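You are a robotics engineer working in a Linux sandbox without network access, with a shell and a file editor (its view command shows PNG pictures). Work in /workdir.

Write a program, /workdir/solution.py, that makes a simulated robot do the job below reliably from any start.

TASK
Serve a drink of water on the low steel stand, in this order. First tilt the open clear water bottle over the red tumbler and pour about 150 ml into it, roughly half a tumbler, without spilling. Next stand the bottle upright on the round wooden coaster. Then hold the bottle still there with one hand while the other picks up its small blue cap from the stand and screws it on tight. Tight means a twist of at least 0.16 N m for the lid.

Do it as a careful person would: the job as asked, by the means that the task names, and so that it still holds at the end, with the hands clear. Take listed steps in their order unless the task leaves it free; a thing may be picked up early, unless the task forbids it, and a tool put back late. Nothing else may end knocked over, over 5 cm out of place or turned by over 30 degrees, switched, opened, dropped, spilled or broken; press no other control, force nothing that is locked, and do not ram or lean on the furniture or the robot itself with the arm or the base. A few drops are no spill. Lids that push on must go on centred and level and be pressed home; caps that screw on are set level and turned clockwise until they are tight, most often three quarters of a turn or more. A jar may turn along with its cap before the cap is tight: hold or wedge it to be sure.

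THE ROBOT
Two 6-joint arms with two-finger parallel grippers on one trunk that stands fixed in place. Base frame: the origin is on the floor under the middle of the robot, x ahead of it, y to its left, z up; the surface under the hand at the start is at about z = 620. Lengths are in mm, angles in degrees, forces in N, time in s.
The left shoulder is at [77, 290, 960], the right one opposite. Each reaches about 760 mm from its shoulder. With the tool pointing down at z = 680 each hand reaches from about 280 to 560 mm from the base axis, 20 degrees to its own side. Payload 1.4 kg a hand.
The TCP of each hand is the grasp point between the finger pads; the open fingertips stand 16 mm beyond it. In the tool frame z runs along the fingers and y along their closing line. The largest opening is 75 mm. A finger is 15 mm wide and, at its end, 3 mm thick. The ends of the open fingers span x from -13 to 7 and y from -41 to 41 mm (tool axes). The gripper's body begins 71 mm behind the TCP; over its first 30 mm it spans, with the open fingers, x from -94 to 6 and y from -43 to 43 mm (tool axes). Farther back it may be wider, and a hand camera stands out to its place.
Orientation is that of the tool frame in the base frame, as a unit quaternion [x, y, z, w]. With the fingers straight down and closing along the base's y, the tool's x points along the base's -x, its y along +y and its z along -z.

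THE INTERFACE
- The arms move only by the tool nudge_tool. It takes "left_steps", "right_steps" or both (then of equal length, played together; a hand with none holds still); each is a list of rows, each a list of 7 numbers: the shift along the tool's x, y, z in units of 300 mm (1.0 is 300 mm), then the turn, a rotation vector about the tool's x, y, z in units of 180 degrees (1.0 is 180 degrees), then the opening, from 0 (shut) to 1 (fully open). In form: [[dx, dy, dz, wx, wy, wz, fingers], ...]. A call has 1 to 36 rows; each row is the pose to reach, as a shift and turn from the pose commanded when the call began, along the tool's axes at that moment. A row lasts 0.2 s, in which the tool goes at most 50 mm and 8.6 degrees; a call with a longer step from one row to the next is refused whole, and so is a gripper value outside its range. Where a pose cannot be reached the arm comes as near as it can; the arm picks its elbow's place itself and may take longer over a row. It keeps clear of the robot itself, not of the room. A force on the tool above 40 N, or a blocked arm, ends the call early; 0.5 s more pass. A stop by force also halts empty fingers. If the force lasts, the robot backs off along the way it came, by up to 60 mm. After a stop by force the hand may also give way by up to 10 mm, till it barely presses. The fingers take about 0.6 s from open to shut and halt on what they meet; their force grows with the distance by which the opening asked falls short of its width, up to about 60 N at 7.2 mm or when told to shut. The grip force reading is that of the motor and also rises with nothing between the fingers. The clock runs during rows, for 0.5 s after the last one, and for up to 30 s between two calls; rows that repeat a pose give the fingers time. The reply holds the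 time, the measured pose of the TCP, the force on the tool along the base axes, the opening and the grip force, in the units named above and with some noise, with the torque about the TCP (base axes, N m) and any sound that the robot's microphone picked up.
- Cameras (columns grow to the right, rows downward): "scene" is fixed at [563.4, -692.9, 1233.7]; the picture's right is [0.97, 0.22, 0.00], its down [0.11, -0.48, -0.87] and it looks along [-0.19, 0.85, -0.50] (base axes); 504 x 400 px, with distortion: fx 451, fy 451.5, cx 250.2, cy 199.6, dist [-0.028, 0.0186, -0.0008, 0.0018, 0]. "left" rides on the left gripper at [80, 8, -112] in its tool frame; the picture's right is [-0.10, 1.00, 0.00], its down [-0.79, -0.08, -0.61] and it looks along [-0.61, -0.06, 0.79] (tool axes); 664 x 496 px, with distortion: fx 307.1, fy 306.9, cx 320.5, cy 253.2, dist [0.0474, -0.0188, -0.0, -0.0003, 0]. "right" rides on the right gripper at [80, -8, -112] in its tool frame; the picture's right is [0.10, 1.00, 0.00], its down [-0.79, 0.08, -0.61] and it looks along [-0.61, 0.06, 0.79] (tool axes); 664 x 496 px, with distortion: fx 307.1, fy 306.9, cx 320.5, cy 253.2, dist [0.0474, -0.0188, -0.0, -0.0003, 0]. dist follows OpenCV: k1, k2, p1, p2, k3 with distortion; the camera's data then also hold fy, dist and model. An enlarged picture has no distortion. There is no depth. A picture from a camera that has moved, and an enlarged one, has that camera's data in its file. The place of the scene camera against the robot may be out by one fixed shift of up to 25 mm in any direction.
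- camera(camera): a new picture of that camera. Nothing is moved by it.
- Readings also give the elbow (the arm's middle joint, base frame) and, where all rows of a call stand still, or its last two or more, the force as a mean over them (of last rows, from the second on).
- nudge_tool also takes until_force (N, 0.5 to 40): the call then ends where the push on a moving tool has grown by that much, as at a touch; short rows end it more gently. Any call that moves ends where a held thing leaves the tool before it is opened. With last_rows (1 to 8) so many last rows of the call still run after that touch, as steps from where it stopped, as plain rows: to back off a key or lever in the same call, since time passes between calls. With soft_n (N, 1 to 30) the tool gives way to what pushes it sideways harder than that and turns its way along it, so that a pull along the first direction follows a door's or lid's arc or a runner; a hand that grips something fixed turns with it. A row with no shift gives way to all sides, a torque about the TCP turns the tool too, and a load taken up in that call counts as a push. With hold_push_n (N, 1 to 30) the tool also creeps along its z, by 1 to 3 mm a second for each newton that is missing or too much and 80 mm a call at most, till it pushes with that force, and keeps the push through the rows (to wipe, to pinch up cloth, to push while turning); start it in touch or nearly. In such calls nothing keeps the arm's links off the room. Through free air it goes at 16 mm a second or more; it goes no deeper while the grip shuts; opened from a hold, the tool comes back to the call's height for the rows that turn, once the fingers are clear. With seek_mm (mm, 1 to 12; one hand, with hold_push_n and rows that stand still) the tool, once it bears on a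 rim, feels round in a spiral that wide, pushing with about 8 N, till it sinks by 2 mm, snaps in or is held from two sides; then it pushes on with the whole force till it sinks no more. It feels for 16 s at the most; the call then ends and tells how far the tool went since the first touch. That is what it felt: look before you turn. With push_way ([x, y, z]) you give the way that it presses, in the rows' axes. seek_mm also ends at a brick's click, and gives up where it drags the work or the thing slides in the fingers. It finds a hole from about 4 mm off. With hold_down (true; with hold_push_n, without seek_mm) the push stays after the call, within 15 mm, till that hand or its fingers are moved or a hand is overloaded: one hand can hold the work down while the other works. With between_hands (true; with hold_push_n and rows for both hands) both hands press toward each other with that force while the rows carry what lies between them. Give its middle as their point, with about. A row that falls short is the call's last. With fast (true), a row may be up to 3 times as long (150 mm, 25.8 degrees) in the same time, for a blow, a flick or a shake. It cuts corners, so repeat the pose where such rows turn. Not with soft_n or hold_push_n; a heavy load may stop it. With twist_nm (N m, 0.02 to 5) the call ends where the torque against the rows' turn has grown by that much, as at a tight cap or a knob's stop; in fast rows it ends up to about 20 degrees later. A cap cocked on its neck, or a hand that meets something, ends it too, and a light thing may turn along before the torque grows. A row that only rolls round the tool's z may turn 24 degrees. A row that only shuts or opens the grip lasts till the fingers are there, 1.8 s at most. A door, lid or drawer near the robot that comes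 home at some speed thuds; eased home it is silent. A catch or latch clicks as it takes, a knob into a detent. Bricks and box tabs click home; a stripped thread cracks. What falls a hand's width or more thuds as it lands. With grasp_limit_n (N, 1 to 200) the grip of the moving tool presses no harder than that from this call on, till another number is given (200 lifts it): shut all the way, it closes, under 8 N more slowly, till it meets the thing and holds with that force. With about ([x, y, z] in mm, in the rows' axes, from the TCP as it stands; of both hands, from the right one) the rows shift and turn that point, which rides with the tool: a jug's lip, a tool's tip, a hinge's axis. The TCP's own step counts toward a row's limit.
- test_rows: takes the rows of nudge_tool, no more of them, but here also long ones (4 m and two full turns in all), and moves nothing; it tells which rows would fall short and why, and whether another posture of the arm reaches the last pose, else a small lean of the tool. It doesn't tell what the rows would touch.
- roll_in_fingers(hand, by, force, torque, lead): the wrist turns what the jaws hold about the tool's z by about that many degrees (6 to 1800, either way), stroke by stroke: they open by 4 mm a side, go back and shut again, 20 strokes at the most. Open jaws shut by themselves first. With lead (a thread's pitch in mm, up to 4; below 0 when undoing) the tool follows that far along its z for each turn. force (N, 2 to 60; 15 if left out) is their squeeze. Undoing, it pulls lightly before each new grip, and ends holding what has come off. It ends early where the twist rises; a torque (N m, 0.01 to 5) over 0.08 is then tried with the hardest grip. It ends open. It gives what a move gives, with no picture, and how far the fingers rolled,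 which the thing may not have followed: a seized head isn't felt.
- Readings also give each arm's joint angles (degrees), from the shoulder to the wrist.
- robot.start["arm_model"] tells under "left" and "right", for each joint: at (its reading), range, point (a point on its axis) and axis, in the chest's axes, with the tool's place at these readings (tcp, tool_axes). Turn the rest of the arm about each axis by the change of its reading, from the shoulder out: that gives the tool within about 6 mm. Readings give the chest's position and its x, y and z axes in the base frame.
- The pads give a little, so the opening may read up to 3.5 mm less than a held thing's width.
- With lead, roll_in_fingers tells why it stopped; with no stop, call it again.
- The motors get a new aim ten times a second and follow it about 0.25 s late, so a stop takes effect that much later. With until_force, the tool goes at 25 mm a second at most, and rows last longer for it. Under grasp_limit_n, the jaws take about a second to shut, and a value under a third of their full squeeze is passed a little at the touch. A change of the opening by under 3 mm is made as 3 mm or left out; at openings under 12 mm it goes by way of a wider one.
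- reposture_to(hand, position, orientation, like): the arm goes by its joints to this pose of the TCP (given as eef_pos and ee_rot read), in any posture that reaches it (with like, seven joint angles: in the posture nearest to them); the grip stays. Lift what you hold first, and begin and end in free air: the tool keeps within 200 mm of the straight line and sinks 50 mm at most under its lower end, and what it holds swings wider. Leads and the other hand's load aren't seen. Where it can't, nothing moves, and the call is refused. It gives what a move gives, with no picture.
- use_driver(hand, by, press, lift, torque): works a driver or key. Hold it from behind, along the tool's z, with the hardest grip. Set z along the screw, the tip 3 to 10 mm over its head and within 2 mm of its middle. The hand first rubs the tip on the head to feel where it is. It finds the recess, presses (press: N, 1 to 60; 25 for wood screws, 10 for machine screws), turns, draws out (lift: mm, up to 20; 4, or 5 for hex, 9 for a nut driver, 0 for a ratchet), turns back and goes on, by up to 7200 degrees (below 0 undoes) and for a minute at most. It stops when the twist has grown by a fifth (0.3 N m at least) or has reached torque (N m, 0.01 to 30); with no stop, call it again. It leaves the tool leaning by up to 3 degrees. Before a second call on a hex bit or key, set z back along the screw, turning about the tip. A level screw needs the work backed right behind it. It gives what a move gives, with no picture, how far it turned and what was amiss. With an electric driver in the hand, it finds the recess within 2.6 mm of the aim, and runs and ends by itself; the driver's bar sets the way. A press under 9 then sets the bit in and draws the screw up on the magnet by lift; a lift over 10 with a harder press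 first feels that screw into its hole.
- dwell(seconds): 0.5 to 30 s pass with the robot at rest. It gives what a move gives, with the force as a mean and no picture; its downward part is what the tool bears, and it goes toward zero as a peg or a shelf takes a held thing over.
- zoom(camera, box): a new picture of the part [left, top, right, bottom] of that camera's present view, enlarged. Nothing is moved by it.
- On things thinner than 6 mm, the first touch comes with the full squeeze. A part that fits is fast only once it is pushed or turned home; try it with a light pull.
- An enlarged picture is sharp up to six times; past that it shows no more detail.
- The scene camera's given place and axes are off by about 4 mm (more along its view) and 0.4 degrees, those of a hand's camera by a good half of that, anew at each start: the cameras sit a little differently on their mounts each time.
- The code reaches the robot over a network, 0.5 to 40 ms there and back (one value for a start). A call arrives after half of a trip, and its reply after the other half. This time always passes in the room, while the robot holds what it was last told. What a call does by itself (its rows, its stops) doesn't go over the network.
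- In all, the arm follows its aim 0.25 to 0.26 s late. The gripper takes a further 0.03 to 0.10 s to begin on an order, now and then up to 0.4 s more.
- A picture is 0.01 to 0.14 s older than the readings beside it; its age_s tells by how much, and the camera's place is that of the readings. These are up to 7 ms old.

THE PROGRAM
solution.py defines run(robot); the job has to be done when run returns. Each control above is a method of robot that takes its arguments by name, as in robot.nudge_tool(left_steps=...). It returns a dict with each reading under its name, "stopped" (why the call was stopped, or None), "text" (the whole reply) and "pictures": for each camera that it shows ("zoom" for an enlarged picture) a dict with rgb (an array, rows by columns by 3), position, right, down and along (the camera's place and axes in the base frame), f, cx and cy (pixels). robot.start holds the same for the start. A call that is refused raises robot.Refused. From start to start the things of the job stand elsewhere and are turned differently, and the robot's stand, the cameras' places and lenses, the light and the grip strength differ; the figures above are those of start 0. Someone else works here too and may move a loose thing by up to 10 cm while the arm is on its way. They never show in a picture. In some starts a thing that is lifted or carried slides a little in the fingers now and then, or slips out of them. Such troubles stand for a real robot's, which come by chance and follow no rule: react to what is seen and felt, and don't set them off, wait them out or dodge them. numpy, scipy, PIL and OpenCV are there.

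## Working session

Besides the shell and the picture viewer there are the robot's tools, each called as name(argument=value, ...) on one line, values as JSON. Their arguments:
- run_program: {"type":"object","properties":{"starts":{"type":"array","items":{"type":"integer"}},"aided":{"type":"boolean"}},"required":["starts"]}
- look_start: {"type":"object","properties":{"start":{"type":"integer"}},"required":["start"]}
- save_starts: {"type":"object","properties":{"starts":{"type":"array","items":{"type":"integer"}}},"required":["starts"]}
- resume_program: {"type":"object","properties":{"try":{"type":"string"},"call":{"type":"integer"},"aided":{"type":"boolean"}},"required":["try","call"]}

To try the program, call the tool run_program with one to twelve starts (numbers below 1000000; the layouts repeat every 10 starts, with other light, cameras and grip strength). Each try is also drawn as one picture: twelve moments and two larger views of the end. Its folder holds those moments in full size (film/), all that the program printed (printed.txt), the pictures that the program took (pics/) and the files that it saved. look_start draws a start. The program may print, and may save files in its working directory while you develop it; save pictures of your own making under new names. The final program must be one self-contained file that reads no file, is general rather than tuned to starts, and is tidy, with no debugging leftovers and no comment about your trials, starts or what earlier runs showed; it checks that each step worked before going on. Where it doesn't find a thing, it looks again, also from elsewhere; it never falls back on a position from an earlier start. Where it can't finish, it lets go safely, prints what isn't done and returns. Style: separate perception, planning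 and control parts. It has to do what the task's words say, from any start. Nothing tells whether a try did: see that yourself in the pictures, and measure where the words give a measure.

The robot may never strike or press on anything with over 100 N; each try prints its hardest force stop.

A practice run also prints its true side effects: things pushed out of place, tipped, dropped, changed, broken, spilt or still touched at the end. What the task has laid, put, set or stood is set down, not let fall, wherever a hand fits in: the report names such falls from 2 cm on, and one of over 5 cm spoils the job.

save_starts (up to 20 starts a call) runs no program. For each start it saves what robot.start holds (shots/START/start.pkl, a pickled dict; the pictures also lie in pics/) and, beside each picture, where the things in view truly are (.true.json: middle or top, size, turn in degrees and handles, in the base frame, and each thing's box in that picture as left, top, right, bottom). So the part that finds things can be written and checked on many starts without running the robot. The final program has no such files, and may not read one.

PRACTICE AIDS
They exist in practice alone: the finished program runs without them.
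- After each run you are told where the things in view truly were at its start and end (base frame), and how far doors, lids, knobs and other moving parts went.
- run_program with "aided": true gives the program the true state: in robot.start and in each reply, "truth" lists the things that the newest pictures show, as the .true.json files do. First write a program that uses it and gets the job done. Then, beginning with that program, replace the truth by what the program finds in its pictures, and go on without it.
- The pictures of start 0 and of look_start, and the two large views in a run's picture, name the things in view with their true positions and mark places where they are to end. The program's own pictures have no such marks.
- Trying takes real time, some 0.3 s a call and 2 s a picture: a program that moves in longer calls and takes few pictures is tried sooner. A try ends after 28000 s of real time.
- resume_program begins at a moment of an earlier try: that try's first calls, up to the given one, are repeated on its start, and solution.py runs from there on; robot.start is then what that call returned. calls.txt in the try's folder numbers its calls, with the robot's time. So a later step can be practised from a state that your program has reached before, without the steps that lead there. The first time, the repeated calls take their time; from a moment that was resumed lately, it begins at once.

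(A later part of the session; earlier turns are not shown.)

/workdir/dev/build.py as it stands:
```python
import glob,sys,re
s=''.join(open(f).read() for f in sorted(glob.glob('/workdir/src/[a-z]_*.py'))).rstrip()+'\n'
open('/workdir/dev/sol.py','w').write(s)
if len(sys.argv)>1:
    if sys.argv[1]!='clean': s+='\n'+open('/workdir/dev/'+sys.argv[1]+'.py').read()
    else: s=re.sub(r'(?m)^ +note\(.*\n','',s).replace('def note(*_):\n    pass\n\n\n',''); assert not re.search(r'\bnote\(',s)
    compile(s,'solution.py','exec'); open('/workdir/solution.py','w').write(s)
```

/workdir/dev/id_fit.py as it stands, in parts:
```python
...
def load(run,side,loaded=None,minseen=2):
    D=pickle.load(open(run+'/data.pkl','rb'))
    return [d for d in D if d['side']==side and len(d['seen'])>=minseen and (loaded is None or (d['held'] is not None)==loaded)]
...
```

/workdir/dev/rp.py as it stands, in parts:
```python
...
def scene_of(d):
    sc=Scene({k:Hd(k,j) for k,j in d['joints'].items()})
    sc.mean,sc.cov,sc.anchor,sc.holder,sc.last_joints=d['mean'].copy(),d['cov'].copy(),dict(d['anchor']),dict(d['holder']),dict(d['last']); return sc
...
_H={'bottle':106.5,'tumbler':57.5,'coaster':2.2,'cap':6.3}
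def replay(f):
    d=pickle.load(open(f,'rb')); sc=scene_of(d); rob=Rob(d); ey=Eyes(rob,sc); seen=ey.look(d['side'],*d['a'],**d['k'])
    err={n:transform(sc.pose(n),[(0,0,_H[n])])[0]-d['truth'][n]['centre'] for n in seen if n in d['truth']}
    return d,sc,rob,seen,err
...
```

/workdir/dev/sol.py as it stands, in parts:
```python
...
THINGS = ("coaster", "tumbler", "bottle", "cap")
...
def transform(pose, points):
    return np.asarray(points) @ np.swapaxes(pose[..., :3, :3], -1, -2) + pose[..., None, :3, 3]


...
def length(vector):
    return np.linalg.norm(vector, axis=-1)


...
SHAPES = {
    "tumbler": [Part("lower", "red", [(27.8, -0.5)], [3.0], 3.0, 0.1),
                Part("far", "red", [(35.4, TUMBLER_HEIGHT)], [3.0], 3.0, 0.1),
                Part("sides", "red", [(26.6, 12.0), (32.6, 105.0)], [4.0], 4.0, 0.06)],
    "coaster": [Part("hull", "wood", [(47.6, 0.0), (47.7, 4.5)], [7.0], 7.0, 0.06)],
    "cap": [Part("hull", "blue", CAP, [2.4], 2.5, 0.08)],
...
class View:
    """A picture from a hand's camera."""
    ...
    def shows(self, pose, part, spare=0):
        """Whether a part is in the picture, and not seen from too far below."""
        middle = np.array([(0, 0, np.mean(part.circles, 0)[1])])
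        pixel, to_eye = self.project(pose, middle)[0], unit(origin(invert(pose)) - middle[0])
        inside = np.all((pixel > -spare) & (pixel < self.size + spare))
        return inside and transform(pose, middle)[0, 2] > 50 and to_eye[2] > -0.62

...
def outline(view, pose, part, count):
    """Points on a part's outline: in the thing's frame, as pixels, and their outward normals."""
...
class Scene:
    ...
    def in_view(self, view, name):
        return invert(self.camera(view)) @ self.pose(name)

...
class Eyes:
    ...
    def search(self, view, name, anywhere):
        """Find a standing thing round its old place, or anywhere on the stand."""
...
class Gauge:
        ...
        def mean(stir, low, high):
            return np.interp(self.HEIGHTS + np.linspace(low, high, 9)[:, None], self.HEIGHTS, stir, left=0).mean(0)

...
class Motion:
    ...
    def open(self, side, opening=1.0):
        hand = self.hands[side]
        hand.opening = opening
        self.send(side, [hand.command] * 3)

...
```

```bash
cd /workdir; for s in 0 1 2; do echo == $s; grep -A16 -B2 "SECRET" runs/045_start$s/log.txt | cut -c1-150 | sed 's/\] *\[[^]]*\] *$/]/'; done; echo == 3; grep -A14 -B3 "TROUBLE" runs/045_start3/log.txt | cut -c1-130; grep -h "pour \|FINAL" runs/045_start3/log.txt | tr '\n' ';' ; echo; echo == 4;  grep -A4 SECRET runs/045_start4/log.txt | cut -c1-130; grep FINAL runs/045*/log.txt
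```

```text
== 0
   27   look#35 l bot[ 3 -3  2]1/1 miss: [ 1.2 -1.4  0.7]
   27 grip [ -4.5  -2.6 106.4] 59.90
   29 SECRET SLIDE 41 60.59
   40 shut left 57.00
   42   look#46 l bot[ 4 -3  3]1/1 miss: [ 1.1 -1.4  0.8]
   42 grip [ -6.7  -2.4 146.2] 57.00
   42 TROUBLE the bottle has slid in the fingers
   42   look#47 l bot[ 3 -4  3]1/1 miss: [ 1.  -1.4  0.8]
   42 grip [ -7.4  -2.1 146. ] 57.00
   49 MOVED bottle [0. 2. 0.] tilt 0
   55 plan grasp the bottle [9 0] rack17
   58   look#60 l tum[ 3 -3  0] bot[ 2 -3  0] cap[ 1 -1  0] miss:coa [ 1.2 -1.3  0.9]
   61   look#65 l tum[ 21 -16  -1] bot[ 6 -3  0] miss:coa,cap [ 1.1 -1.5  0.6] [-0.6 -0. ] BAD
   63   look#69 l bot[ 4 -3  0] miss:coa,tum,cap [ 1.2 -1.4  0.7]
   65   look#73 l bot[ 6 -2  0] cap[-7 -6  0] miss:coa,tum [ 1.4 -1.5  0.5] [-0.   0.2] BAD
   66   look#77 l coa[-7  7  0] bot[ 6 -4  0] miss:tum,cap [ 1.6 -1.6  0.2] [-0.3 -0. ] BAD
   71 MOVED bottle [3. 0. 0.] tilt 1
   71 shut left 60.70
   71   look#81 l bot[ 6 -6  0]1/1 miss: [ 1.6 -1.6  0.2]
== 1
   37 grip [ -5.1  -0.7 105. ] 60.70
   37   look#53 r tum[1 3 0] bot[1 1 0]1/0 miss: [0.9 0.9 1.5]
   38 SECRET SLIDE 32 56.58
   48 shut left 58.50
   52 TROUBLE the bottle is not between the fingers
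   55 MOVED bottle [-3. -1. -1.] tilt 0
   59   look#69 r coa[2 1 0] tum[2 4 0] bot[ 0 -2  0] cap[3 1 0] miss: [1.  0.9 1.5]
   61 plan grasp the bottle [15 0] 
   64   look#74 l coa[3 1 0] tum[2 5 0] bot[2 2 0] cap[2 0 0] miss: [ 1.8 -0.1  1.6]
   67   look#79 l coa[ 2 -1  0] tum[2 4 0] bot[1 1 0] cap[ 2 -2  0] miss: [ 1.8 -0.2  1.7]
   68   look#83 l coa[ 2 -2  0] tum[2 5 0] bot[2 1 0] cap[ 2 -2  0] miss: [ 1.8 -0.2  1.7]
   71   look#88 l tum[1 4 0] bot[1 1 0] cap[ 1 -1  0] miss:coa [ 1.8 -0.2  1.6]
   73   look#93 l tum[0 3 0] bot[1 1 0] cap[ 1 -1  0] miss:coa [ 1.7 -0.2  1.7]
   77 MOVED bottle [1. 1. 1.] tilt 0
   77 shut left 60.30
   77   look#97 l bot[ 2  0 -1]0/1 miss: [ 1.7 -0.2  1.7]
   81 STOP nudge_tool stopped in row 3 (left hand): the held thing left the tool; the commanded pose is now the measured one | time_s: 80.7 left_eef_p
   81 TROUBLE the left arm was stopped: stopped in row 3 (left hand): the held thing left the tool; the commanded pose is now the measured one
   86   look#106 r coa[ 3 -1  0] tum[3 1 0] bot[ 2 -4  1] cap[ 4 -2  0] miss: [1.  1.  1.6]
== 2
  106 plan watch the coaster [157] 
  110   look#142 r coa[1 0 0] tum[-1  1  0] miss:bot,cap [0.8 0.7 0.2]
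  113 SECRET SLIDE 33 53.80
  123 shut left 59.70
  126   look#153 l bot[-1 -2  2]0/0 miss:coa [ 0.4  0.6 -0.9]
  126 grip [ -5.4   2.4 139.4] 59.70
  126 TROUBLE the bottle has slid in the fingers
  126   look#154 l bot[-2 -2  3]0/1 miss: [ 0.4  0.6 -0.9]
  126 grip [ -4.9   2.8 139.3] 59.70
  137 MOVED bottle [-1.  1. -1.] tilt 0
  142 plan grasp the bottle [12 0] 
  145   look#167 l coa[ 0 -2  0] tum[-2  1  0] bot[-1 -2  0] cap[ 0 -3  0] miss: [ 0.2  0.7 -0.9]
  148   look#172 l coa[-2  0  0] tum[-1  0  0] bot[-1 -2  0] cap[ 1 -3  0] miss: [ 0.2  0.7 -1. ]
  151   look#178 l tum[-1  1  0] bot[-1 -2  0] cap[ 1 -3  0] miss:coa [ 0.2  0.7 -1. ]
  154   look#183 l tum[-3  2  0] bot[-1 -1  0] miss:coa,cap [ 0.2  0.7 -1. ]
  155   look#187 l tum[-6  2  0] bot[-2 -3  0] miss:coa,cap [ 0.2  0.7 -0.9]
  158 MOVED bottle [-1. -1.  1.] tilt 1
  158 shut left 59.70
  158   look#190 l bot[-1 -4 -1]1/1 miss: [ 0.2  0.7 -0.9]
== 3
   74   look#108 l bot[-1  1  4]78/77 miss: [-0.8 -1.5 -3.7] [0.1 0. ] 
   74 grip [  0.1   0.8 106.5] 59.40
   74 pour 77.56 77.49 65.00 14.92
   81 TROUBLE practice
   86   look#115 l bot[-1  1  1]1/1 miss: [-0.8 -1.5 -3.7] [0. 0.] 
   97 plan grasp the bottle [15 0] 
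  100   look#127 l coa[ 1 -1  0] tum[3 1 0] bot[-1  1  1] cap[1 1 0] miss: [-0.8 -1.6 -3.6] [-0.  -0.1] 
  102   look#132 l coa[ 1 -2  0] tum[4 0 0] bot[-2  1  1] cap[ 2 -1  0] miss: [-0.8 -1.6 -3.6] [ 0. -0.] 
  106   look#138 l coa[ 0 -1  0] tum[5 1 0] bot[-3  2  1] cap[ 2 -1  0] miss: [-0.8 -1.6 -3.6] [ 0.1 -0. ] 
  107   look#142 l coa[ 1 -1  0] bot[-3  2  1] cap[ 2 -1  0] miss:tum [-0.8 -1.6 -3.7] [0.1 0.1] 
  109   look#146 l bot[-4  1  1] cap[ 1 -2  0] miss:coa,tum [-0.8 -1.6 -3.7] [0.1 0.2] 
  114 shut left 59.60
  114   look#151 l bot[-2 -1  0]0/1 miss: [-0.8 -1.6 -3.7] [0.1 0.1] 
  117   look#155 l bot[-1  1  2]1/0 miss: [-0.8 -1.6 -3.7] [0.1 0.1] 
  117 grip [ -4.7   1.  107.3] 59.60
  118   look#157 l bot[-1 -1  2]0/0 miss: [-0.8 -1.6 -3.7] [0.  0.1] 
  118 grip [ -4.5   0.6 107. ] 59.60
  118 plan pour [334] tum17
   30 plan pour [334] tum17;   56 pour 66.05 65.72 0.00 6.31;   60 pour 69.64 69.68 2.00 10.63;   63 pour 72.08 71.99 11.00 12.07;   66 pour 73.91 73.76 26.00 12.90;   69 pour 75.37 75.45 35.00 14.67;   72 pour 76.56 76.18 46.00 12.02;   74 pour 77.56 77.49 65.00 14.92;  118 plan pour [334] tum17;  145 pour 66.05 65.85 79.00 0.00;  149 pour 69.64 69.46 80.00 0.00;  152 pour 72.08 72.18 79.00 0.00;  155 pour 73.91 73.85 80.00 0.00;  158 pour 75.37 75.31 80.00 0.00;  160 pour 76.56 76.39 80.00 1.14;  163 pour 77.56 77.66 80.00 8.90;  166 pour 78.41 78.01 82.00 7.57;  168 pour 79.15 79.29 90.00 15.29;  171 pour 79.81 79.94 103.00 15.01;  174 pour 80.43 80.35 115.00 12.65;  176 pour 81.02 81.11 127.00 15.38;  179 pour 81.59 81.93 141.00 18.08;  181 pour 81.73 82.09 151.00 11.83;  191 FINAL 151.00 150.00 1.68;
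== 4
   35 SECRET SLIDE 22 52.88
   44 shut left 59.80
   48   look#57 l tum[ 3 -3 -1] bot[9 1 2]0/0 miss: [ 4.4 -2.2  6.3] [0.3 0.1] BAD
   48 grip [  1.8  -1.1 131.2] 59.80
   48   look#61 r tum[ 4 -2  0] bot[7 0 0]0/0 miss: [-2.5  2.1  2.4] [-0.  -0.1] 
runs/045_start0/log.txt:  156 FINAL 153.00 153.00 2.34
runs/045_start1/log.txt:  181 FINAL 152.00 153.00 2.98
runs/045_start2/log.txt:  106 FINAL 152.00 156.00 2.15
runs/045_start3/log.txt:  191 FINAL 151.00 150.00 1.68
runs/045_start4/log.txt:  120 FINAL 145.00 151.00 2.31
```

```bash
cd /workdir; awk '$1>=77 && $1<=125' runs/045_start1/log.txt | cut -c1-420 | head -30; sed -n 53,66p runs/045_start1/calls.txt | tr '\n' ';'; echo; sed -n 92,104p runs/045_start1/calls.txt | tr '\n' ';'; echo; grep -l "left the tool\|not between" runs/*/log.txt runs/*/printed.txt; ls runs/045_start1/pics | grep -v json | sed -n 20,60p | tr '\n' ' '
```

```text
   77 MOVED bottle [1. 1. 1.] tilt 0
   77 shut left 60.30
   77   look#97 l bot[ 2  0 -1]0/1 miss: [ 1.7 -0.2  1.7] [-0. -0.] 
   81 STOP nudge_tool stopped in row 3 (left hand): the held thing left the tool; the commanded pose is now the measured one | time_s: 80.7 left_eef_pos: [563.8, 140.0, 792.8] left_ee_rot: [0.281, 0.716, -0.175, 0.614] left_ft_force: [2.0, 0.1, -1.3] left_torque: [0.02, 0.15, -0.06] left_grip_width: 42.2 left_gripper_force: 51.3 left_joint angles: [10.4, 52.7, 0.0, 122.2, -73.1, 63.5, -10.8] left_elbow: [285.9, 259.0
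   81 TROUBLE the left arm was stopped: stopped in row 3 (left hand): the held thing left the tool; the commanded pose is now the measured one
   86   look#106 r coa[ 3 -1  0] tum[3 1 0] bot[ 2 -4  1] cap[ 4 -2  0] miss: [1.  1.  1.6] [-0.  -0.1] 
   88 plan grasp the bottle [15 0] 
   91   look#111 l coa[ 3 -2  0] tum[3 0 0] bot[ 3 -1  1] cap[ 2 -3  0] miss: [ 1.8 -0.3  1.6] [-0.2 -0. ] 
   93   look#115 l coa[ 3 -3  0] tum[3 1 0] bot[3 0 1] cap[ 3 -4  0] miss: [ 1.8 -0.3  1.6] [-0.1 -0.2] 
   95   look#119 l coa[ 3 -3  0] tum[3 1 0] bot[3 0 1] cap[ 3 -4  0] miss: [ 1.8 -0.3  1.6] [-0.1 -0.2] 
   97   look#123 l tum[2 2 0] bot[3 1 1] cap[ 1 -2  0] miss:coa [ 1.8 -0.3  1.6] [-0. -0.] 
   98   look#127 l bot[ 2 -1  1] cap[ 1 -3  0] miss:coa,tum [ 1.8 -0.3  1.6] [0. 0.] 
  103 shut left 59.90
  103   look#132 l bot[ 4 -2  0]0/1 miss: [ 1.8 -0.3  1.6] [0. 0.] 
  106   look#136 l bot[6 0 2]1/0 miss: [ 1.8 -0.3  1.6] [0. 0.] 
  106 grip [ -4.9  -1.2 104. ] 59.90
  108   look#138 l bot[6 0 1]2/0 miss: [ 1.8 -0.3  1.6] [0. 0.] 
  108 grip [ -4.8  -1.1 104.1] 59.90
  108 plan pour [446] tum17
  108 plan watch the tumbler [102] 
  111   look#141 r tum[3 1 0] bot[4 0 0]2/0 cap[1 0 0] miss:coa [1.1 1.  1.8] [ 0.2 -0. ] 
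  112   look#143 l tum[ 3 -2  0] bot[ 4 -1  0]1/0 miss: [ 1.8 -0.3  1.6] [0.2 0.1] 
  112 grip [ -4.5  -1.  103.9] 59.90
  112   look#147 r tum[2 0 0] bot[ 4 -1  0]1/1 miss: [1.1 0.9 1.7] [ 0.2 -0.1] 
  116   look#149 l tum[1 2 0] bot[ 3 -1  0]21/22 miss: [ 1.8 -0.4  1.6] [ 0.3 -0.1] 
  116 grip [ -4.3  -0.9 103.8] 59.90
  116   look#153 r tum[1 1 0] bot[4 0 1]21/21 miss: [1.1 0.9 1.7] [ 0.2 -0.1] 
  119   look#155 l bot[4 0 1]44/44 miss:tum [ 1.8 -0.4  1.6] [ 0.1 -0. ] 
  119 grip [ -4.1  -1.5 104.2] 59.90
  119   look#159 r tum[1 1 0] bot[4 1 0]44/44 miss: [1.1 0.9 1.7] [ 0.2 -0.1] 
53 37.0 s zoom;54 38.4 s nudge_tool;55 41.8 s nudge_tool;56 42.5 s nudge_tool;57 43.2 s nudge_tool;58 44.6 s nudge_tool;59 46.5 s nudge_tool;60 48.4 s nudge_tool;61 49.2 s nudge_tool;62 50.0 s nudge_tool;63 51.8 s nudge_tool;64 52.6 s reposture_to;65 53.3 s nudge_tool;66 54.6 s nudge_tool;
92 73.4 s zoom;93 73.5 s zoom;94 74.7 s nudge_tool;95 75.4 s nudge_tool;96 77.3 s nudge_tool;97 77.4 s camera;98 78.2 s nudge_tool;99 78.9 s nudge_tool;100 80.7 s nudge_tool;101 81.4 s reposture_to;102 82.1 s nudge_tool;103 83.4 s nudge_tool;104 85.8 s nudge_tool;
runs/031_start7/log.txt
runs/032_start14/log.txt
runs/032_start16/log.txt
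runs/032_start5/log.txt
runs/032_start7/log.txt
runs/033_start12/log.txt
runs/035_start14/log.txt
runs/037_start22/log.txt
runs/045_start1/log.txt
runs/007_start0/printed.txt
runs/019_start10/printed.txt
runs/027_start10/printed.txt
runs/031_start7/printed.txt
runs/032_start5/printed.txt
runs/033_start12/printed.txt
runs/034_start14/printed.txt
runs/035_start14/printed.txt
runs/037_start22/printed.txt
runs/042_start140/printed.txt
runs/045_start1/printed.txt
035_zoom.png 036_zoom.png 042_left.png 047_left.png 049_left.png 051_right.png 052_zoom.png 055_left.png 056_right.png 057_zoom.png 058_zoom.png 059_zoom.png 078_right.png 082_left.png 083_zoom.png 084_zoom.png 088_left.png 089_zoom.png 090_zoom.png 092_left.png 093_zoom.png 094_zoom.png 097_left.png 098_zoom.png 099_zoom.png 103_left.png 104_zoom.png 105_zoom.png 109_left.png 120_right.png 124_left.png 125_zoom.png 126_zoom.png 128_left.png 129_zoom.png 130_zoom.png 132_left.png 133_zoom.png 134_zoom.png 137_left.png 138_zoom.png 
```

```bash
cd /workdir; for r in 031_start7 032_start14 032_start16 032_start5 032_start7 033_start12 035_start14 037_start22; do echo == $r; grep -h "TROUBLE\|shut left" runs/$r/log.txt | cut -c1-110; grep -h "STOP" runs/$r/log.txt | grep -o "left_eef_pos: [^]]*\]\|left_grip_width: [0-9.]*\|right_grip_width: [0-9.]*" | tr '\n' ' '; echo; done
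```

```text
== 031_start7
   19 shut left 58.80
left_eef_pos: [567.2, 201.8, 788.5] left_grip_width: 38.5 
== 032_start14
   22 shut left 60.40
  131 shut left 60.00
  230 TROUBLE the cap is not straight on the neck
  261 TROUBLE the cap is not straight on the neck
  278 TROUBLE a pose is out of the right arm's reach
  289 TROUBLE the right arm was stopped: stopped in row 3 (right hand): the arm was blocked; the commanded pos
  289 TROUBLE there is no room to screw the cap on
left_eef_pos: [535.1, -80.7, 809.0] left_grip_width: 58.8 left_eef_pos: [522.9, -71.5, 763.3] left_grip_width: 58.8 
== 032_start16
   22 shut left 59.70
   25 TROUBLE the left arm was stopped: stopped in row 3 (left hand): the arm was blocked; the commanded pose 
  139 shut left 59.40
  154 TROUBLE the right arm did not follow
  171 TROUBLE a pose is out of the right arm's reach
  258 TROUBLE the cap is not straight on the neck
  297 TROUBLE the cap does not go on the neck
  302 TROUBLE the right arm was stopped: stopped in row 1 (right hand): the arm was blocked; the commanded pos
left_eef_pos: [664.2, 168.0, 743.5] left_grip_width: 59.7 left_eef_pos: [544.8, -55.1, 785.5] left_grip_width: 58.7 left_eef_pos: [536.6, -50.4, 758.0] left_grip_width: 58.7 
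== 032_start5
   21 shut left 60.60
  125 shut left 60.00
  147 TROUBLE the right arm was stopped: stopped in row 13 (right hand): the held thing left the tool; the com
  157 TROUBLE there is no room to pick up the cap
  158 TROUBLE there is no room to pick up the cap
  160 TROUBLE there is no room to pick up the cap
  161 TROUBLE there is no room to pick up the cap
left_eef_pos: [498.1, 111.0, 732.4] left_grip_width: 60.0 
== 032_start7
   20 shut left 58.80
   24 TROUBLE the left arm was stopped: stopped in row 3 (left hand): the held thing left the tool; the comman
left_eef_pos: [563.0, 203.3, 785.6] left_grip_width: 40.5 
== 033_start12
   20 shut left 60.20
   25 TROUBLE the left arm was stopped: stopped in row 5 (left hand): the held thing left the tool; the comman
   42 shut left 57.70
  143 shut left 59.10
left_eef_pos: [622.7, 303.6, 819.1] left_grip_width: 23.5 
== 035_start14
   23 shut left 60.80
   27 TROUBLE the left arm was stopped: stopped in row 3 (left hand): the held thing left the tool; the comman
   53 shut left 60.40
  165 shut left 60.80
left_eef_pos: [628.1, 301.1, 804.0] left_grip_width: 42.4 
== 037_start22
   20 shut left 60.00
   24 TROUBLE the left arm was stopped: stopped in row 5 (left hand): the held thing left the tool; the comman
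   46 shut left 59.40
  144 shut left 58.80
left_eef_pos: [630.0, 302.4, 819.9] left_grip_width: 22.5 
```

```bash
cd /workdir/dev; python3 rp.py ../runs/045_start0/look_060.pkl ../runs/045_start0/look_065.pkl; awk '$1>=71 && $1<=100' ../runs/045_start0/log.txt | cut -c1-120 | head -20; grep -c BAD ../runs/04[0135]*/log.txt | tr '\n' ' '
```

```text
../runs/045_start0/look_060.pkl {'tumbler': array([ 3.5, -2.6, -0.5]), 'cap': array([ 1.2, -1.4,  0.3]), 'bottle': array([ 2.3, -2.8, -0.5])} {'tumbler': array([3.7, 4.5, 0.2, 0.1, 0.1]), 'cap': array([5.3, 5.1, 0.2, 0.1, 0.1]), 'bottle': array([3.5, 3.6, 0.2, 0.1, 0.1])}
../runs/045_start0/look_065.pkl {'tumbler': array([ 21.3, -16.2,  -0.6]), 'bottle': array([ 6.4, -3.5, -0.3])} {'tumbler': array([4.2, 4.9, 0.2, 0.1, 0.1]), 'bottle': array([3.4, 3.5, 0.2, 0.1, 0.1])}
   71 MOVED bottle [3. 0. 0.] tilt 1
   71 shut left 60.70
   71   look#81 l bot[ 6 -6  0]1/1 miss: [ 1.6 -1.6  0.2] [-0.2 -0. ] 
   73   look#85 l bot[ 7 -4  3]1/1 miss: [ 1.6 -1.6  0.2] [-0.2 -0. ] 
   73 grip [ -4.3  -3.6 106.5] 60.70
   75   look#87 l bot[ 7 -4  2]1/1 miss: [ 1.6 -1.6  0.2] [-0.1 -0. ] 
   75 grip [ -4.3  -3.9 106.4] 60.70
   75 plan pour [446] tum17
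   75 plan watch the tumbler [102] 
   78   look#90 r tum[ 7 -1 -1] bot[ 4 -3  1]1/1 miss:coa,cap [-0.7 -0.6  0.3] [0.1 0.1] 
   80   look#92 l tum[ 6 -1 -1] bot[ 5 -2  0]1/0 miss: [ 1.5 -1.6  0.4] [ 0.2 -0. ] 
   80 grip [ -4.1  -3.1 106.1] 60.70
   80   look#94 r tum[ 6 -1 -1] miss:bot [-0.8 -0.6  0.3] [0.2 0.1] 
   82   look#96 l bot[ 5 -1  2]0/0 miss:tum [ 1.5 -1.6  0.4] [0.1 0. ] 
   82 grip [ -3.9  -3.1 106.1] 60.70
   82   look#100 r tum[ 6 -1 -1] bot[ 5 -1  1]0/0 miss: [-0.7 -0.6  0.3] [0.2 0.1] 
   84   look#102 l tum[ 7 -3 -1] bot[ 4 -2  0]1/1 miss: [ 1.6 -1.7  0.2] [0.4 0. ] 
   84 grip [ -4.2  -2.2 106.3] 60.70
   84   look#106 r tum[ 6 -1 -1] bot[ 5 -3  1]1/1 miss: [-0.7 -0.5  0.3] [0.2 0.1] 
   88   look#108 l tum[ 5  0 -1] bot[ 4 -2  2]22/22 miss: [ 1.7 -1.7  0.2] [ 0.3 -0. ] 
../runs/040_start1/log.txt:0 ../runs/040_start3/log.txt:2 ../runs/040_start5/log.txt:1 ../runs/041_start7/log.txt:3 ../runs/041_start8/log.txt:1 ../runs/041_start9/log.txt:0 ../runs/043_start140/log.txt:0 ../runs/045_start0/log.txt:4 ../runs/045_start1/log.txt:0 ../runs/045_start2/log.txt:1 ../runs/045_start3/log.txt:6 ../runs/045_start4/log.txt:4 
```

View /tmp/m1.png

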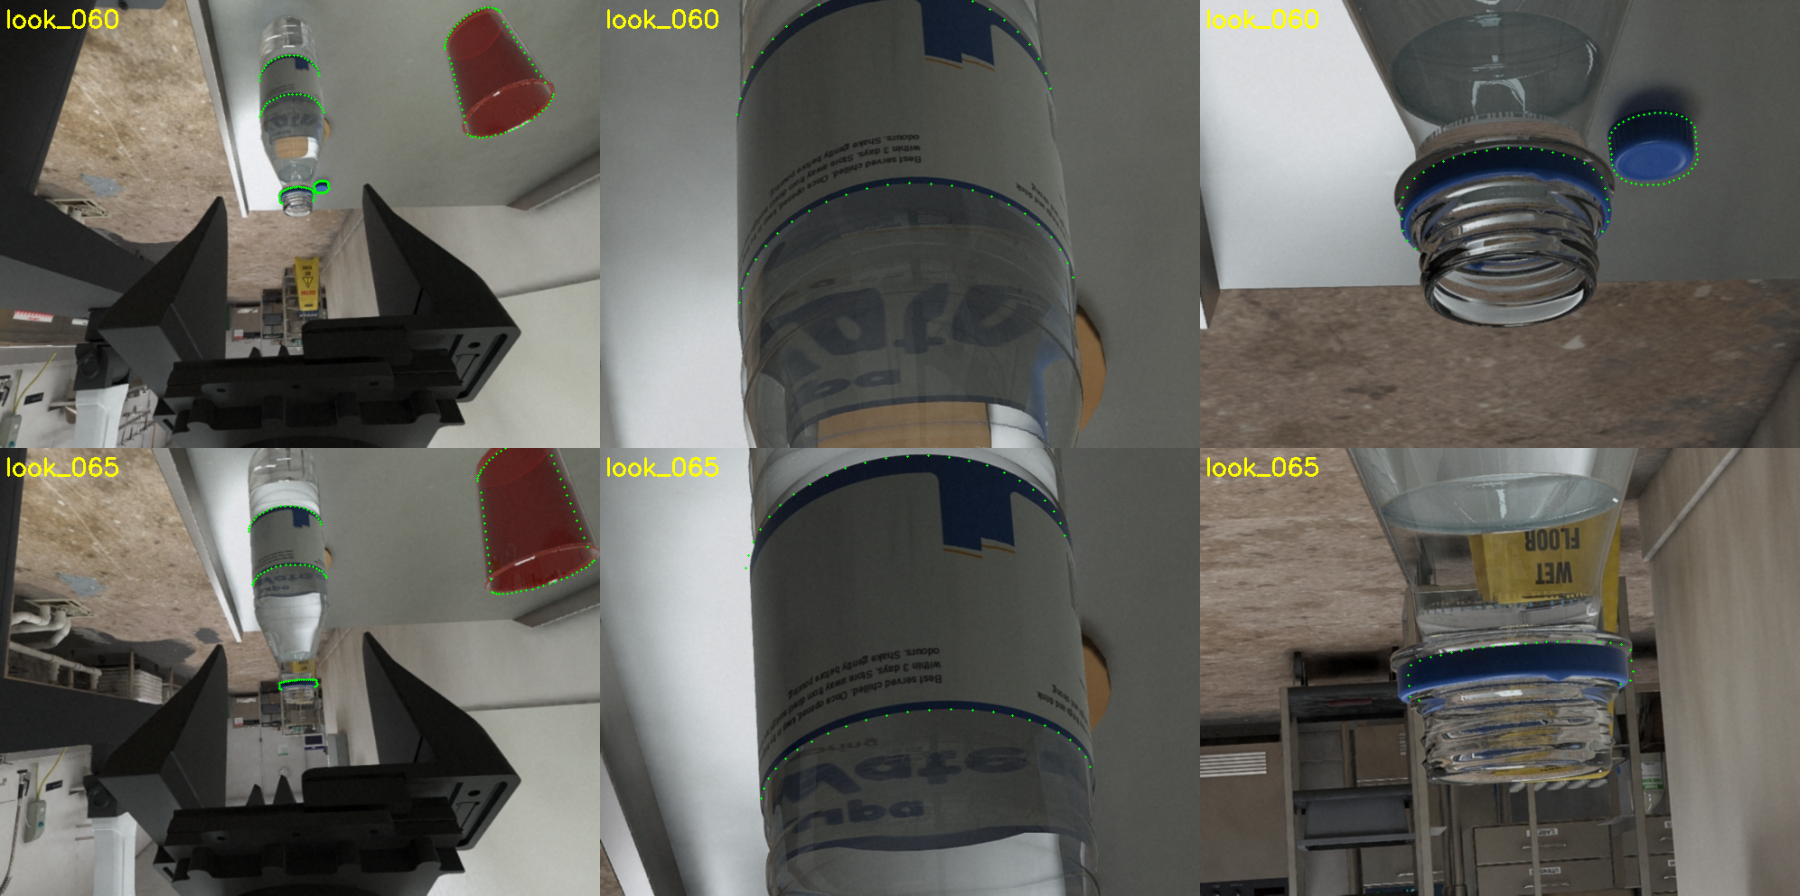

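```bash
cd /workdir/dev; cat > t_cut.py <<'E'
from rp import *
import rp
rows=[]
for f in sorted(glob.glob('/workdir/runs/0*/look_*.pkl')):
    if f[14:17] not in ('037','038','039','040','041','043','045'): continue
    d=pickle.load(open(f,'rb'))
    if not d['anchor']: continue
    sc0=scene_of(d)
    try: d,sc,rob,seen,err=replay(f)
    except Exception as e: print(f,repr(e)); continue
    v=View(rob.p[0],d['side'],sc.hands[d['side']].pose)
    for n in seen:
        if n in sc.holder or n not in err or n not in sc0.anchor: continue
        e0=transform(sc0.pose(n),[(0,0,rp._H[n])])[0]-d['truth'][n]['centre']
        pose=sc.in_view(v,n); px=np.vstack([outline(v,pose,p,32)[1] for p in SHAPES[n]])
        inside=np.all((px>0)&(px<v.size),-1).mean()
        rows.append((f[14:-4],n,d['side'],length(e0[:2]),length(err[n][:2]),inside,np.mean([v.shows(pose,p) for p in SHAPES[n]]),n in d['k'].get('closely',())))
pickle.dump(rows,open(sys.argv[1],'wb'))
for n in THINGS:
    for lo,hi in ((0,.6),(.6,.8),(.8,.99),(.99,2)):
        r=np.array([(x[3],x[4]) for x in rows if x[1]==n and lo<=x[5]<hi]).reshape(-1,2)
        if len(r): print(n,lo,hi,len(r),'worse>4:',((r[:,1]-r[:,0])>4).sum(),'mean change %.2f'%np.mean(np.clip(r[:,1]-r[:,0],-10,30)))
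for x in rows:
    if x[4]-x[3]>5: print(x[0],x[1],x[2],'%.0f -> %.0f inside %.2f shows %.2f'%x[3:7],x[7])
E
timeout 570 python3 t_cut.py /tmp/cut0.pkl
```

```text
coaster 0 0.6 17 worse>4: 0 mean change -0.71
coaster 0.6 0.8 12 worse>4: 0 mean change 0.20
coaster 0.8 0.99 11 worse>4: 0 mean change -0.05
coaster 0.99 2 299 worse>4: 3 mean change -0.46
tumbler 0 0.6 60 worse>4: 0 mean change -0.42
tumbler 0.6 0.8 28 worse>4: 2 mean change 0.20
tumbler 0.8 0.99 23 worse>4: 1 mean change 0.62
tumbler 0.99 2 695 worse>4: 15 mean change -0.36
bottle 0 0.6 70 worse>4: 0 mean change -0.22
bottle 0.6 0.8 13 worse>4: 0 mean change -0.82
bottle 0.8 0.99 2 worse>4: 0 mean change -1.85
bottle 0.99 2 287 worse>4: 2 mean change -0.78
cap 0 0.6 9 worse>4: 0 mean change -0.51
cap 0.6 0.8 4 worse>4: 0 mean change -0.76
cap 0.8 0.99 3 worse>4: 0 mean change -3.34
cap 0.99 2 276 worse>4: 5 mean change -0.63
037_start22/look_005 cap left 1 -> 9 inside 1.00 shows 1.00 False
037_start26/look_005 tumbler left 1 -> 8 inside 1.00 shows 1.00 False
037_start27/look_048 tumbler left 1 -> 8 inside 1.00 shows 1.00 False
037_start27/look_081 tumbler right 8 -> 15 inside 1.00 shows 1.00 False
037_start27/look_091 tumbler right 12 -> 18 inside 1.00 shows 1.00 False
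037_start27/look_106 tumbler right 16 -> 25 inside 1.00 shows 1.00 False
037_start27/look_116 tumbler right 18 -> 24 inside 1.00 shows 1.00 False
038_start36/look_005 tumbler left 2 -> 8 inside 1.00 shows 1.00 False
039_start0/look_017 tumbler right 5 -> 12 inside 1.00 shows 1.00 False
039_start2/look_006 cap left 4 -> 10 inside 1.00 shows 1.00 False
039_start5/look_185 tumbler right 13 -> 31 inside 1.00 shows 1.00 False
045_start0/look_065 tumbler left 4 -> 27 inside 0.83 shows 1.00 False
045_start0/look_073 cap left 3 -> 10 inside 1.00 shows 1.00 False
045_start0/look_077 coaster left 2 -> 10 inside 1.00 shows 1.00 False
045_start2/look_006 cap left 4 -> 10 inside 1.00 shows 1.00 False
```

```bash
cd /workdir; python3 - <<'E'
import glob,re,numpy as np
n=0
for f in sorted(glob.glob('runs/*/log.txt')):
    n+=1
    for l in open(f):
        m=re.search(r'MOVED (\w+) \[([^\]]*)\]',l)
        if m and np.hypot(*np.array(m[2].split(),float)[:2])>18: print(f[5:-8],l.strip()[:80])
print(n,'logs')
E
ls runs/042_start251/pics | grep zoom.png | tr '\n' ' '; grep -c . runs/042_start251/calls.txt; cat runs/042_start251/pics/$(ls runs/042_start251/pics | grep zoom.json | sed -n 25p)
```

```text
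039_start2 14 MOVED bottle [106. -54. -69.] tilt 90
039_start2 15 MOVED bottle [   5. -136.   -5.] tilt 90
039_start2 15 MOVED tumbler [  6. -72.   0.] tilt 0
039_start2 15 MOVED bottle [-4. 28.  0.] tilt 90
039_start2 18 MOVED bottle [-10. 107.   0.] tilt 90
039_start2 18 MOVED bottle [-36.  55.   0.] tilt 90
039_start2 21 MOVED bottle [  27. -231.    0.] tilt 90
039_start2 21 MOVED tumbler [  5. -39.   0.] tilt 0
039_start2 24 MOVED bottle [-3. 24.  0.] tilt 90
039_start2 35 MOVED bottle [-4. 29.  0.] tilt 90
039_start2 40 MOVED bottle [-19. 143.   0.] tilt 90
039_start2 46 MOVED bottle [  6. -45.   0.] tilt 90
039_start2 55 MOVED bottle [-7. 56.  0.] tilt 90
039_start2 66 MOVED bottle [  8. -61.   0.] tilt 90
039_start2 72 MOVED bottle [ 10. -78.   0.] tilt 90
039_start2 80 MOVED bottle [  2. -19.   0.] tilt 90
039_start2 89 MOVED bottle [  4. -33.   0.] tilt 90
039_start2 93 MOVED bottle [  5. -34.   0.] tilt 90
039_start2 119 MOVED bottle [  2. -18.  -1.] tilt 90
039_start2 135 MOVED bottle [-3. 23.  0.] tilt 90
039_start2 138 MOVED bottle [-17. 130.   0.] tilt 90
039_start2 144 MOVED bottle [  3. -22.   0.] tilt 90
039_start2 168 MOVED bottle [  4. -29.   0.] tilt 90
039_start4 43 MOVED tumbler [ -2. -20.   0.] tilt 0
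71 logs
003_zoom.png 010_zoom.png 011_zoom.png 015_zoom.png 016_zoom.png 019_zoom.png 020_zoom.png 023_zoom.png 024_zoom.png 029_zoom.png 030_zoom.png 045_zoom.png 049_zoom.png 050_zoom.png 051_zoom.png 055_zoom.png 056_zoom.png 057_zoom.png 062_zoom.png 063_zoom.png 064_zoom.png 068_zoom.png 069_zoom.png 070_zoom.png 075_zoom.png 076_zoom.png 077_zoom.png 078_zoom.png 083_zoom.png 088_zoom.png 092_zoom.png 097_zoom.png 101_zoom.png 106_zoom.png 110_zoom.png 115_zoom.png 119_zoom.png 124_zoom.png 128_zoom.png 133_zoom.png 137_zoom.png 142_zoom.png 146_zoom.png 151_zoom.png 157_zoom.png 163_zoom.png 164_zoom.png 165_zoom.png 172_zoom.png 173_zoom.png 174_zoom.png 184_zoom.png 185_zoom.png 198_zoom.png 203_zoom.png 215_zoom.png 216_zoom.png 220_zoom.png 226_zoom.png 233_zoom.png 239_zoom.png 242_zoom.png 245_zoom.png 253_zoom.png 258_zoom.png 260_zoom.png 268_zoom.png 274_zoom.png 277_zoom.png 284_zoom.png 290_zoom.png 292_zoom.png 294_zoom.png 302_zoom.png 307_zoom.png 310_zoom.png 314_zoom.png 319_zoom.png 300
{"position": [431.5, -277.4, 796.2], "right": [-0.9046, 0.4176, -0.0855], "down": [-0.044, 0.108, 0.9931], "along": [0.424, 0.9021, -0.0793], "f": 1255.4, "cx": 368.2, "cy": 531.7, "age_s": 0.025}
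```

```bash
cd /workdir; python3 dev/build.py clean; awk 'length>120{print FILENAME": "FNR}' solution.py; python3 -m pyflakes solution.py 2>&1 | head; grep -n "note\|came_from\|open(\"" solution.py; wc -l solution.py; sed -n '/def check_grip/,/def hold_bottle/p' solution.py
```

```text
python3.13: No module named pyflakes
1436:            motion.open("left")
1552:        motion.open("right", 0.7)
1622:        self.motion.open("right", 0.56)
1748 solution.py
    def check_grip(self, *others):
        """See that the carried bottle is still held round its body; gives the things seen."""
        self.check_holds("left", "bottle")
        seen = self.eyes.look("left", names=["bottle", *others])
        if "bottle" not in seen:
            seen |= self.eyes.look("right", closely=["bottle"], names=["bottle"])
        grip = origin(invert(self.scene.local("bottle")))
        if "bottle" not in seen or grip[2] > SHOULDER or length(grip[:2]) > 15:
            raise Trouble("the bottle has slid in the fingers")
        return seen

    def check_stays(self, name, may_be_hidden=False):
        """Look with both hands at the carried bottle and at the thing it is brought to."""
        foot, names = self.scene.foot(name), [name, "bottle"]
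        seen = self.check_grip(name) | self.eyes.look("right", closely=names, names=names)
        if not (name in seen or may_be_hidden) or length(self.scene.foot(name) - foot) > 20:
            raise Trouble(f"the {name} is not where it was")

    def bring_bottle(self, pose, name):
        """Carry the bottle to a pose by a thing in short legs, looking after each that the thing has stayed."""
        for stop in self.planner.route("left", self.tool_for("bottle", pose)):
            start = self.scene.tool("left")
            legs = 1 + int(length(origin(stop) - origin(start)) / 90)
            for end in blend(start, stop, np.linspace(0, 1, legs + 1)[1:]):
                self.motion.line("left", end, step=20)
                self.check_stays(name, may_be_hidden=True)


class Job(Worker):
    """The steps in their order. Each can be begun again from wherever it broke off."""

    TRIES = 8
    FULL_WEIGHT_N = 5.0
    LEAST_ML = SERVING_ML - 15
    SEATED, SCREWED_DOWN = 4.3, 6.8         # how far the cap's edge is below the mouth
    TIGHT_NM = 0.36                         # more twist than the cap takes while it runs free

    def __init__(self, robot):
        super().__init__(robot)
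        self.setbacks = (Trouble, robot.Refused)
        self.gauge = Gauge(self.eyes, "right")
        self.haven = {}                     # where each carried thing can be put down
        self.stance = self.cap_grip = None

    # ---- the bottle ----

    def take_bottle(self):
        """Have the bottle well in the left hand, at carrying height. After a long slide it is taken anew."""
        scene, motion, hand = self.scene, self.motion, self.hands["left"]
        if scene.carried("left"):
            try:
                self.check_grip()
            except Trouble:
                motion.travel("right", self.lookout("right"))
                self.put_down("bottle")
        if not scene.carried("left"):
            motion.open("left")
            self.reach("left", "bottle", self.planner.bottle_stages)
            self.grasp("left", "bottle")
            scene.attach("bottle", "left")
            self.haven["bottle"] = scene.pose("bottle")
            self.eyes.look("left", names=["bottle"])
            hand.lift_at = transform(scene.local("bottle"), [(0, 0, 88)])[0]
            motion.bear("left", self.FULL_WEIGHT_N - self.gauge.amount / 100, shift(z=1) @ scene.tool("left"))
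        above = shift(*scene.foot("bottle")[:2]) @ spin(2, bearing(scene.tool("left")[:3, 2]))
        for height in (TABLE + 20, CARRY_HEIGHT):
            if scene.foot("bottle")[2] < height - 10:
                self.carry("bottle", shift(z=height) @ above, tries=1, step=10)
                self.check_grip()

    def pour(self):
        """Tilt the bottle by small portions until the gauge shows the serving, and bring it upright again."""
        scene, motion, gauge = self.scene, self.motion, self.gauge

        def tilt_to(end, degrees_a_row):
            nonlocal tilt
            tilts = tilt + (end - tilt) * eased(max(2, int(1.5 * abs(end - tilt) / degrees_a_row)))
            motion.follow("left", self.tool_for("bottle", bottle_at(scene.foot("tumbler"), tilts)))
            tilt = end

        if gauge.amount >= self.LEAST_ML:
            return
        self.take_bottle()
        bottle_at, _ = self.watch("tumbler", (60, 30, 170), (18, 13, 24), self.planner.pour)
        tilt = 0.0
        self.bring_bottle(bottle_at(scene.foot("tumbler"), tilt), "tumbler")
        try:
            for stage in (22, 44, 52):
                tilt_to(stage, 3)
                self.check_stays("tumbler")
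            gauge.begin()
            while gauge.amount < SERVING_ML - 5 and tilt < STEEPEST:
                portion = np.clip(SERVING_ML + 5 - gauge.amount - gauge.to_come, 3, 12)
                tilt_to(tilt_that_keeps(kept_in_bottle(tilt) - portion), 0.6)
                motion.wait(1)
                self.check_grip()
                gauge.read()
                self.hands["left"].lift = self.FULL_WEIGHT_N - gauge.amount / 100
        finally:
            if self.holds("left", "bottle") and tilt > 44:
                tilt_to(44, 3)
        tilt_to(0, 3)
        if gauge.amount < self.LEAST_ML:
            raise Trouble(f"the bottle gives only {gauge.amount:.0f} ml")
        print(f"The tumbler holds about {gauge.amount:.0f} ml.")

    def stand_bottle(self):
        """Set the bottle down on the coaster. A cap that would then be out of reach is picked up first."""
        scene, motion = self.scene, self.motion

        def place(height=0.0):
            return shift(*scene.foot("coaster")[:2], COASTER_TOP + height) @ spin(2, self.stance.azimuth)

        def plan():
            self.stance = self.planner.stance()
            return [self.tool_for("bottle", place(np.array([CARRY_HEIGHT - COASTER_TOP, 20, 5])))]

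        self.take_bottle()
        self.watch("coaster", (10, 80), (28, 20, 38), plan)
        if not self.planner.cap_is_free(self.stance):
            self.take_cap()
            self.watch("coaster", (10, 80), (28, 20, 38), plan)
        motion.travel("left", self.tool_for("bottle", place(CARRY_HEIGHT - COASTER_TOP)))
        self.haven["bottle"] = place()
        self.check_stays("coaster")
        self.carry("bottle", place(15), step=10)
        self.check_stays("coaster", may_be_hidden=True)
        self.carry("bottle", place(7), step=4, tries=2)
        self.set_down("bottle", place())
        seen = self.eyes.look("left", names=["bottle"])
        seen |= self.eyes.look("right", closely=["bottle"], names=["coaster", "bottle"])
        if "bottle" not in seen or self.off_coaster("bottle") > 13:
            self.back_off("left")
            raise Trouble("the bottle does not stand on the coaster's middle")

    def hold_bottle(self):
```

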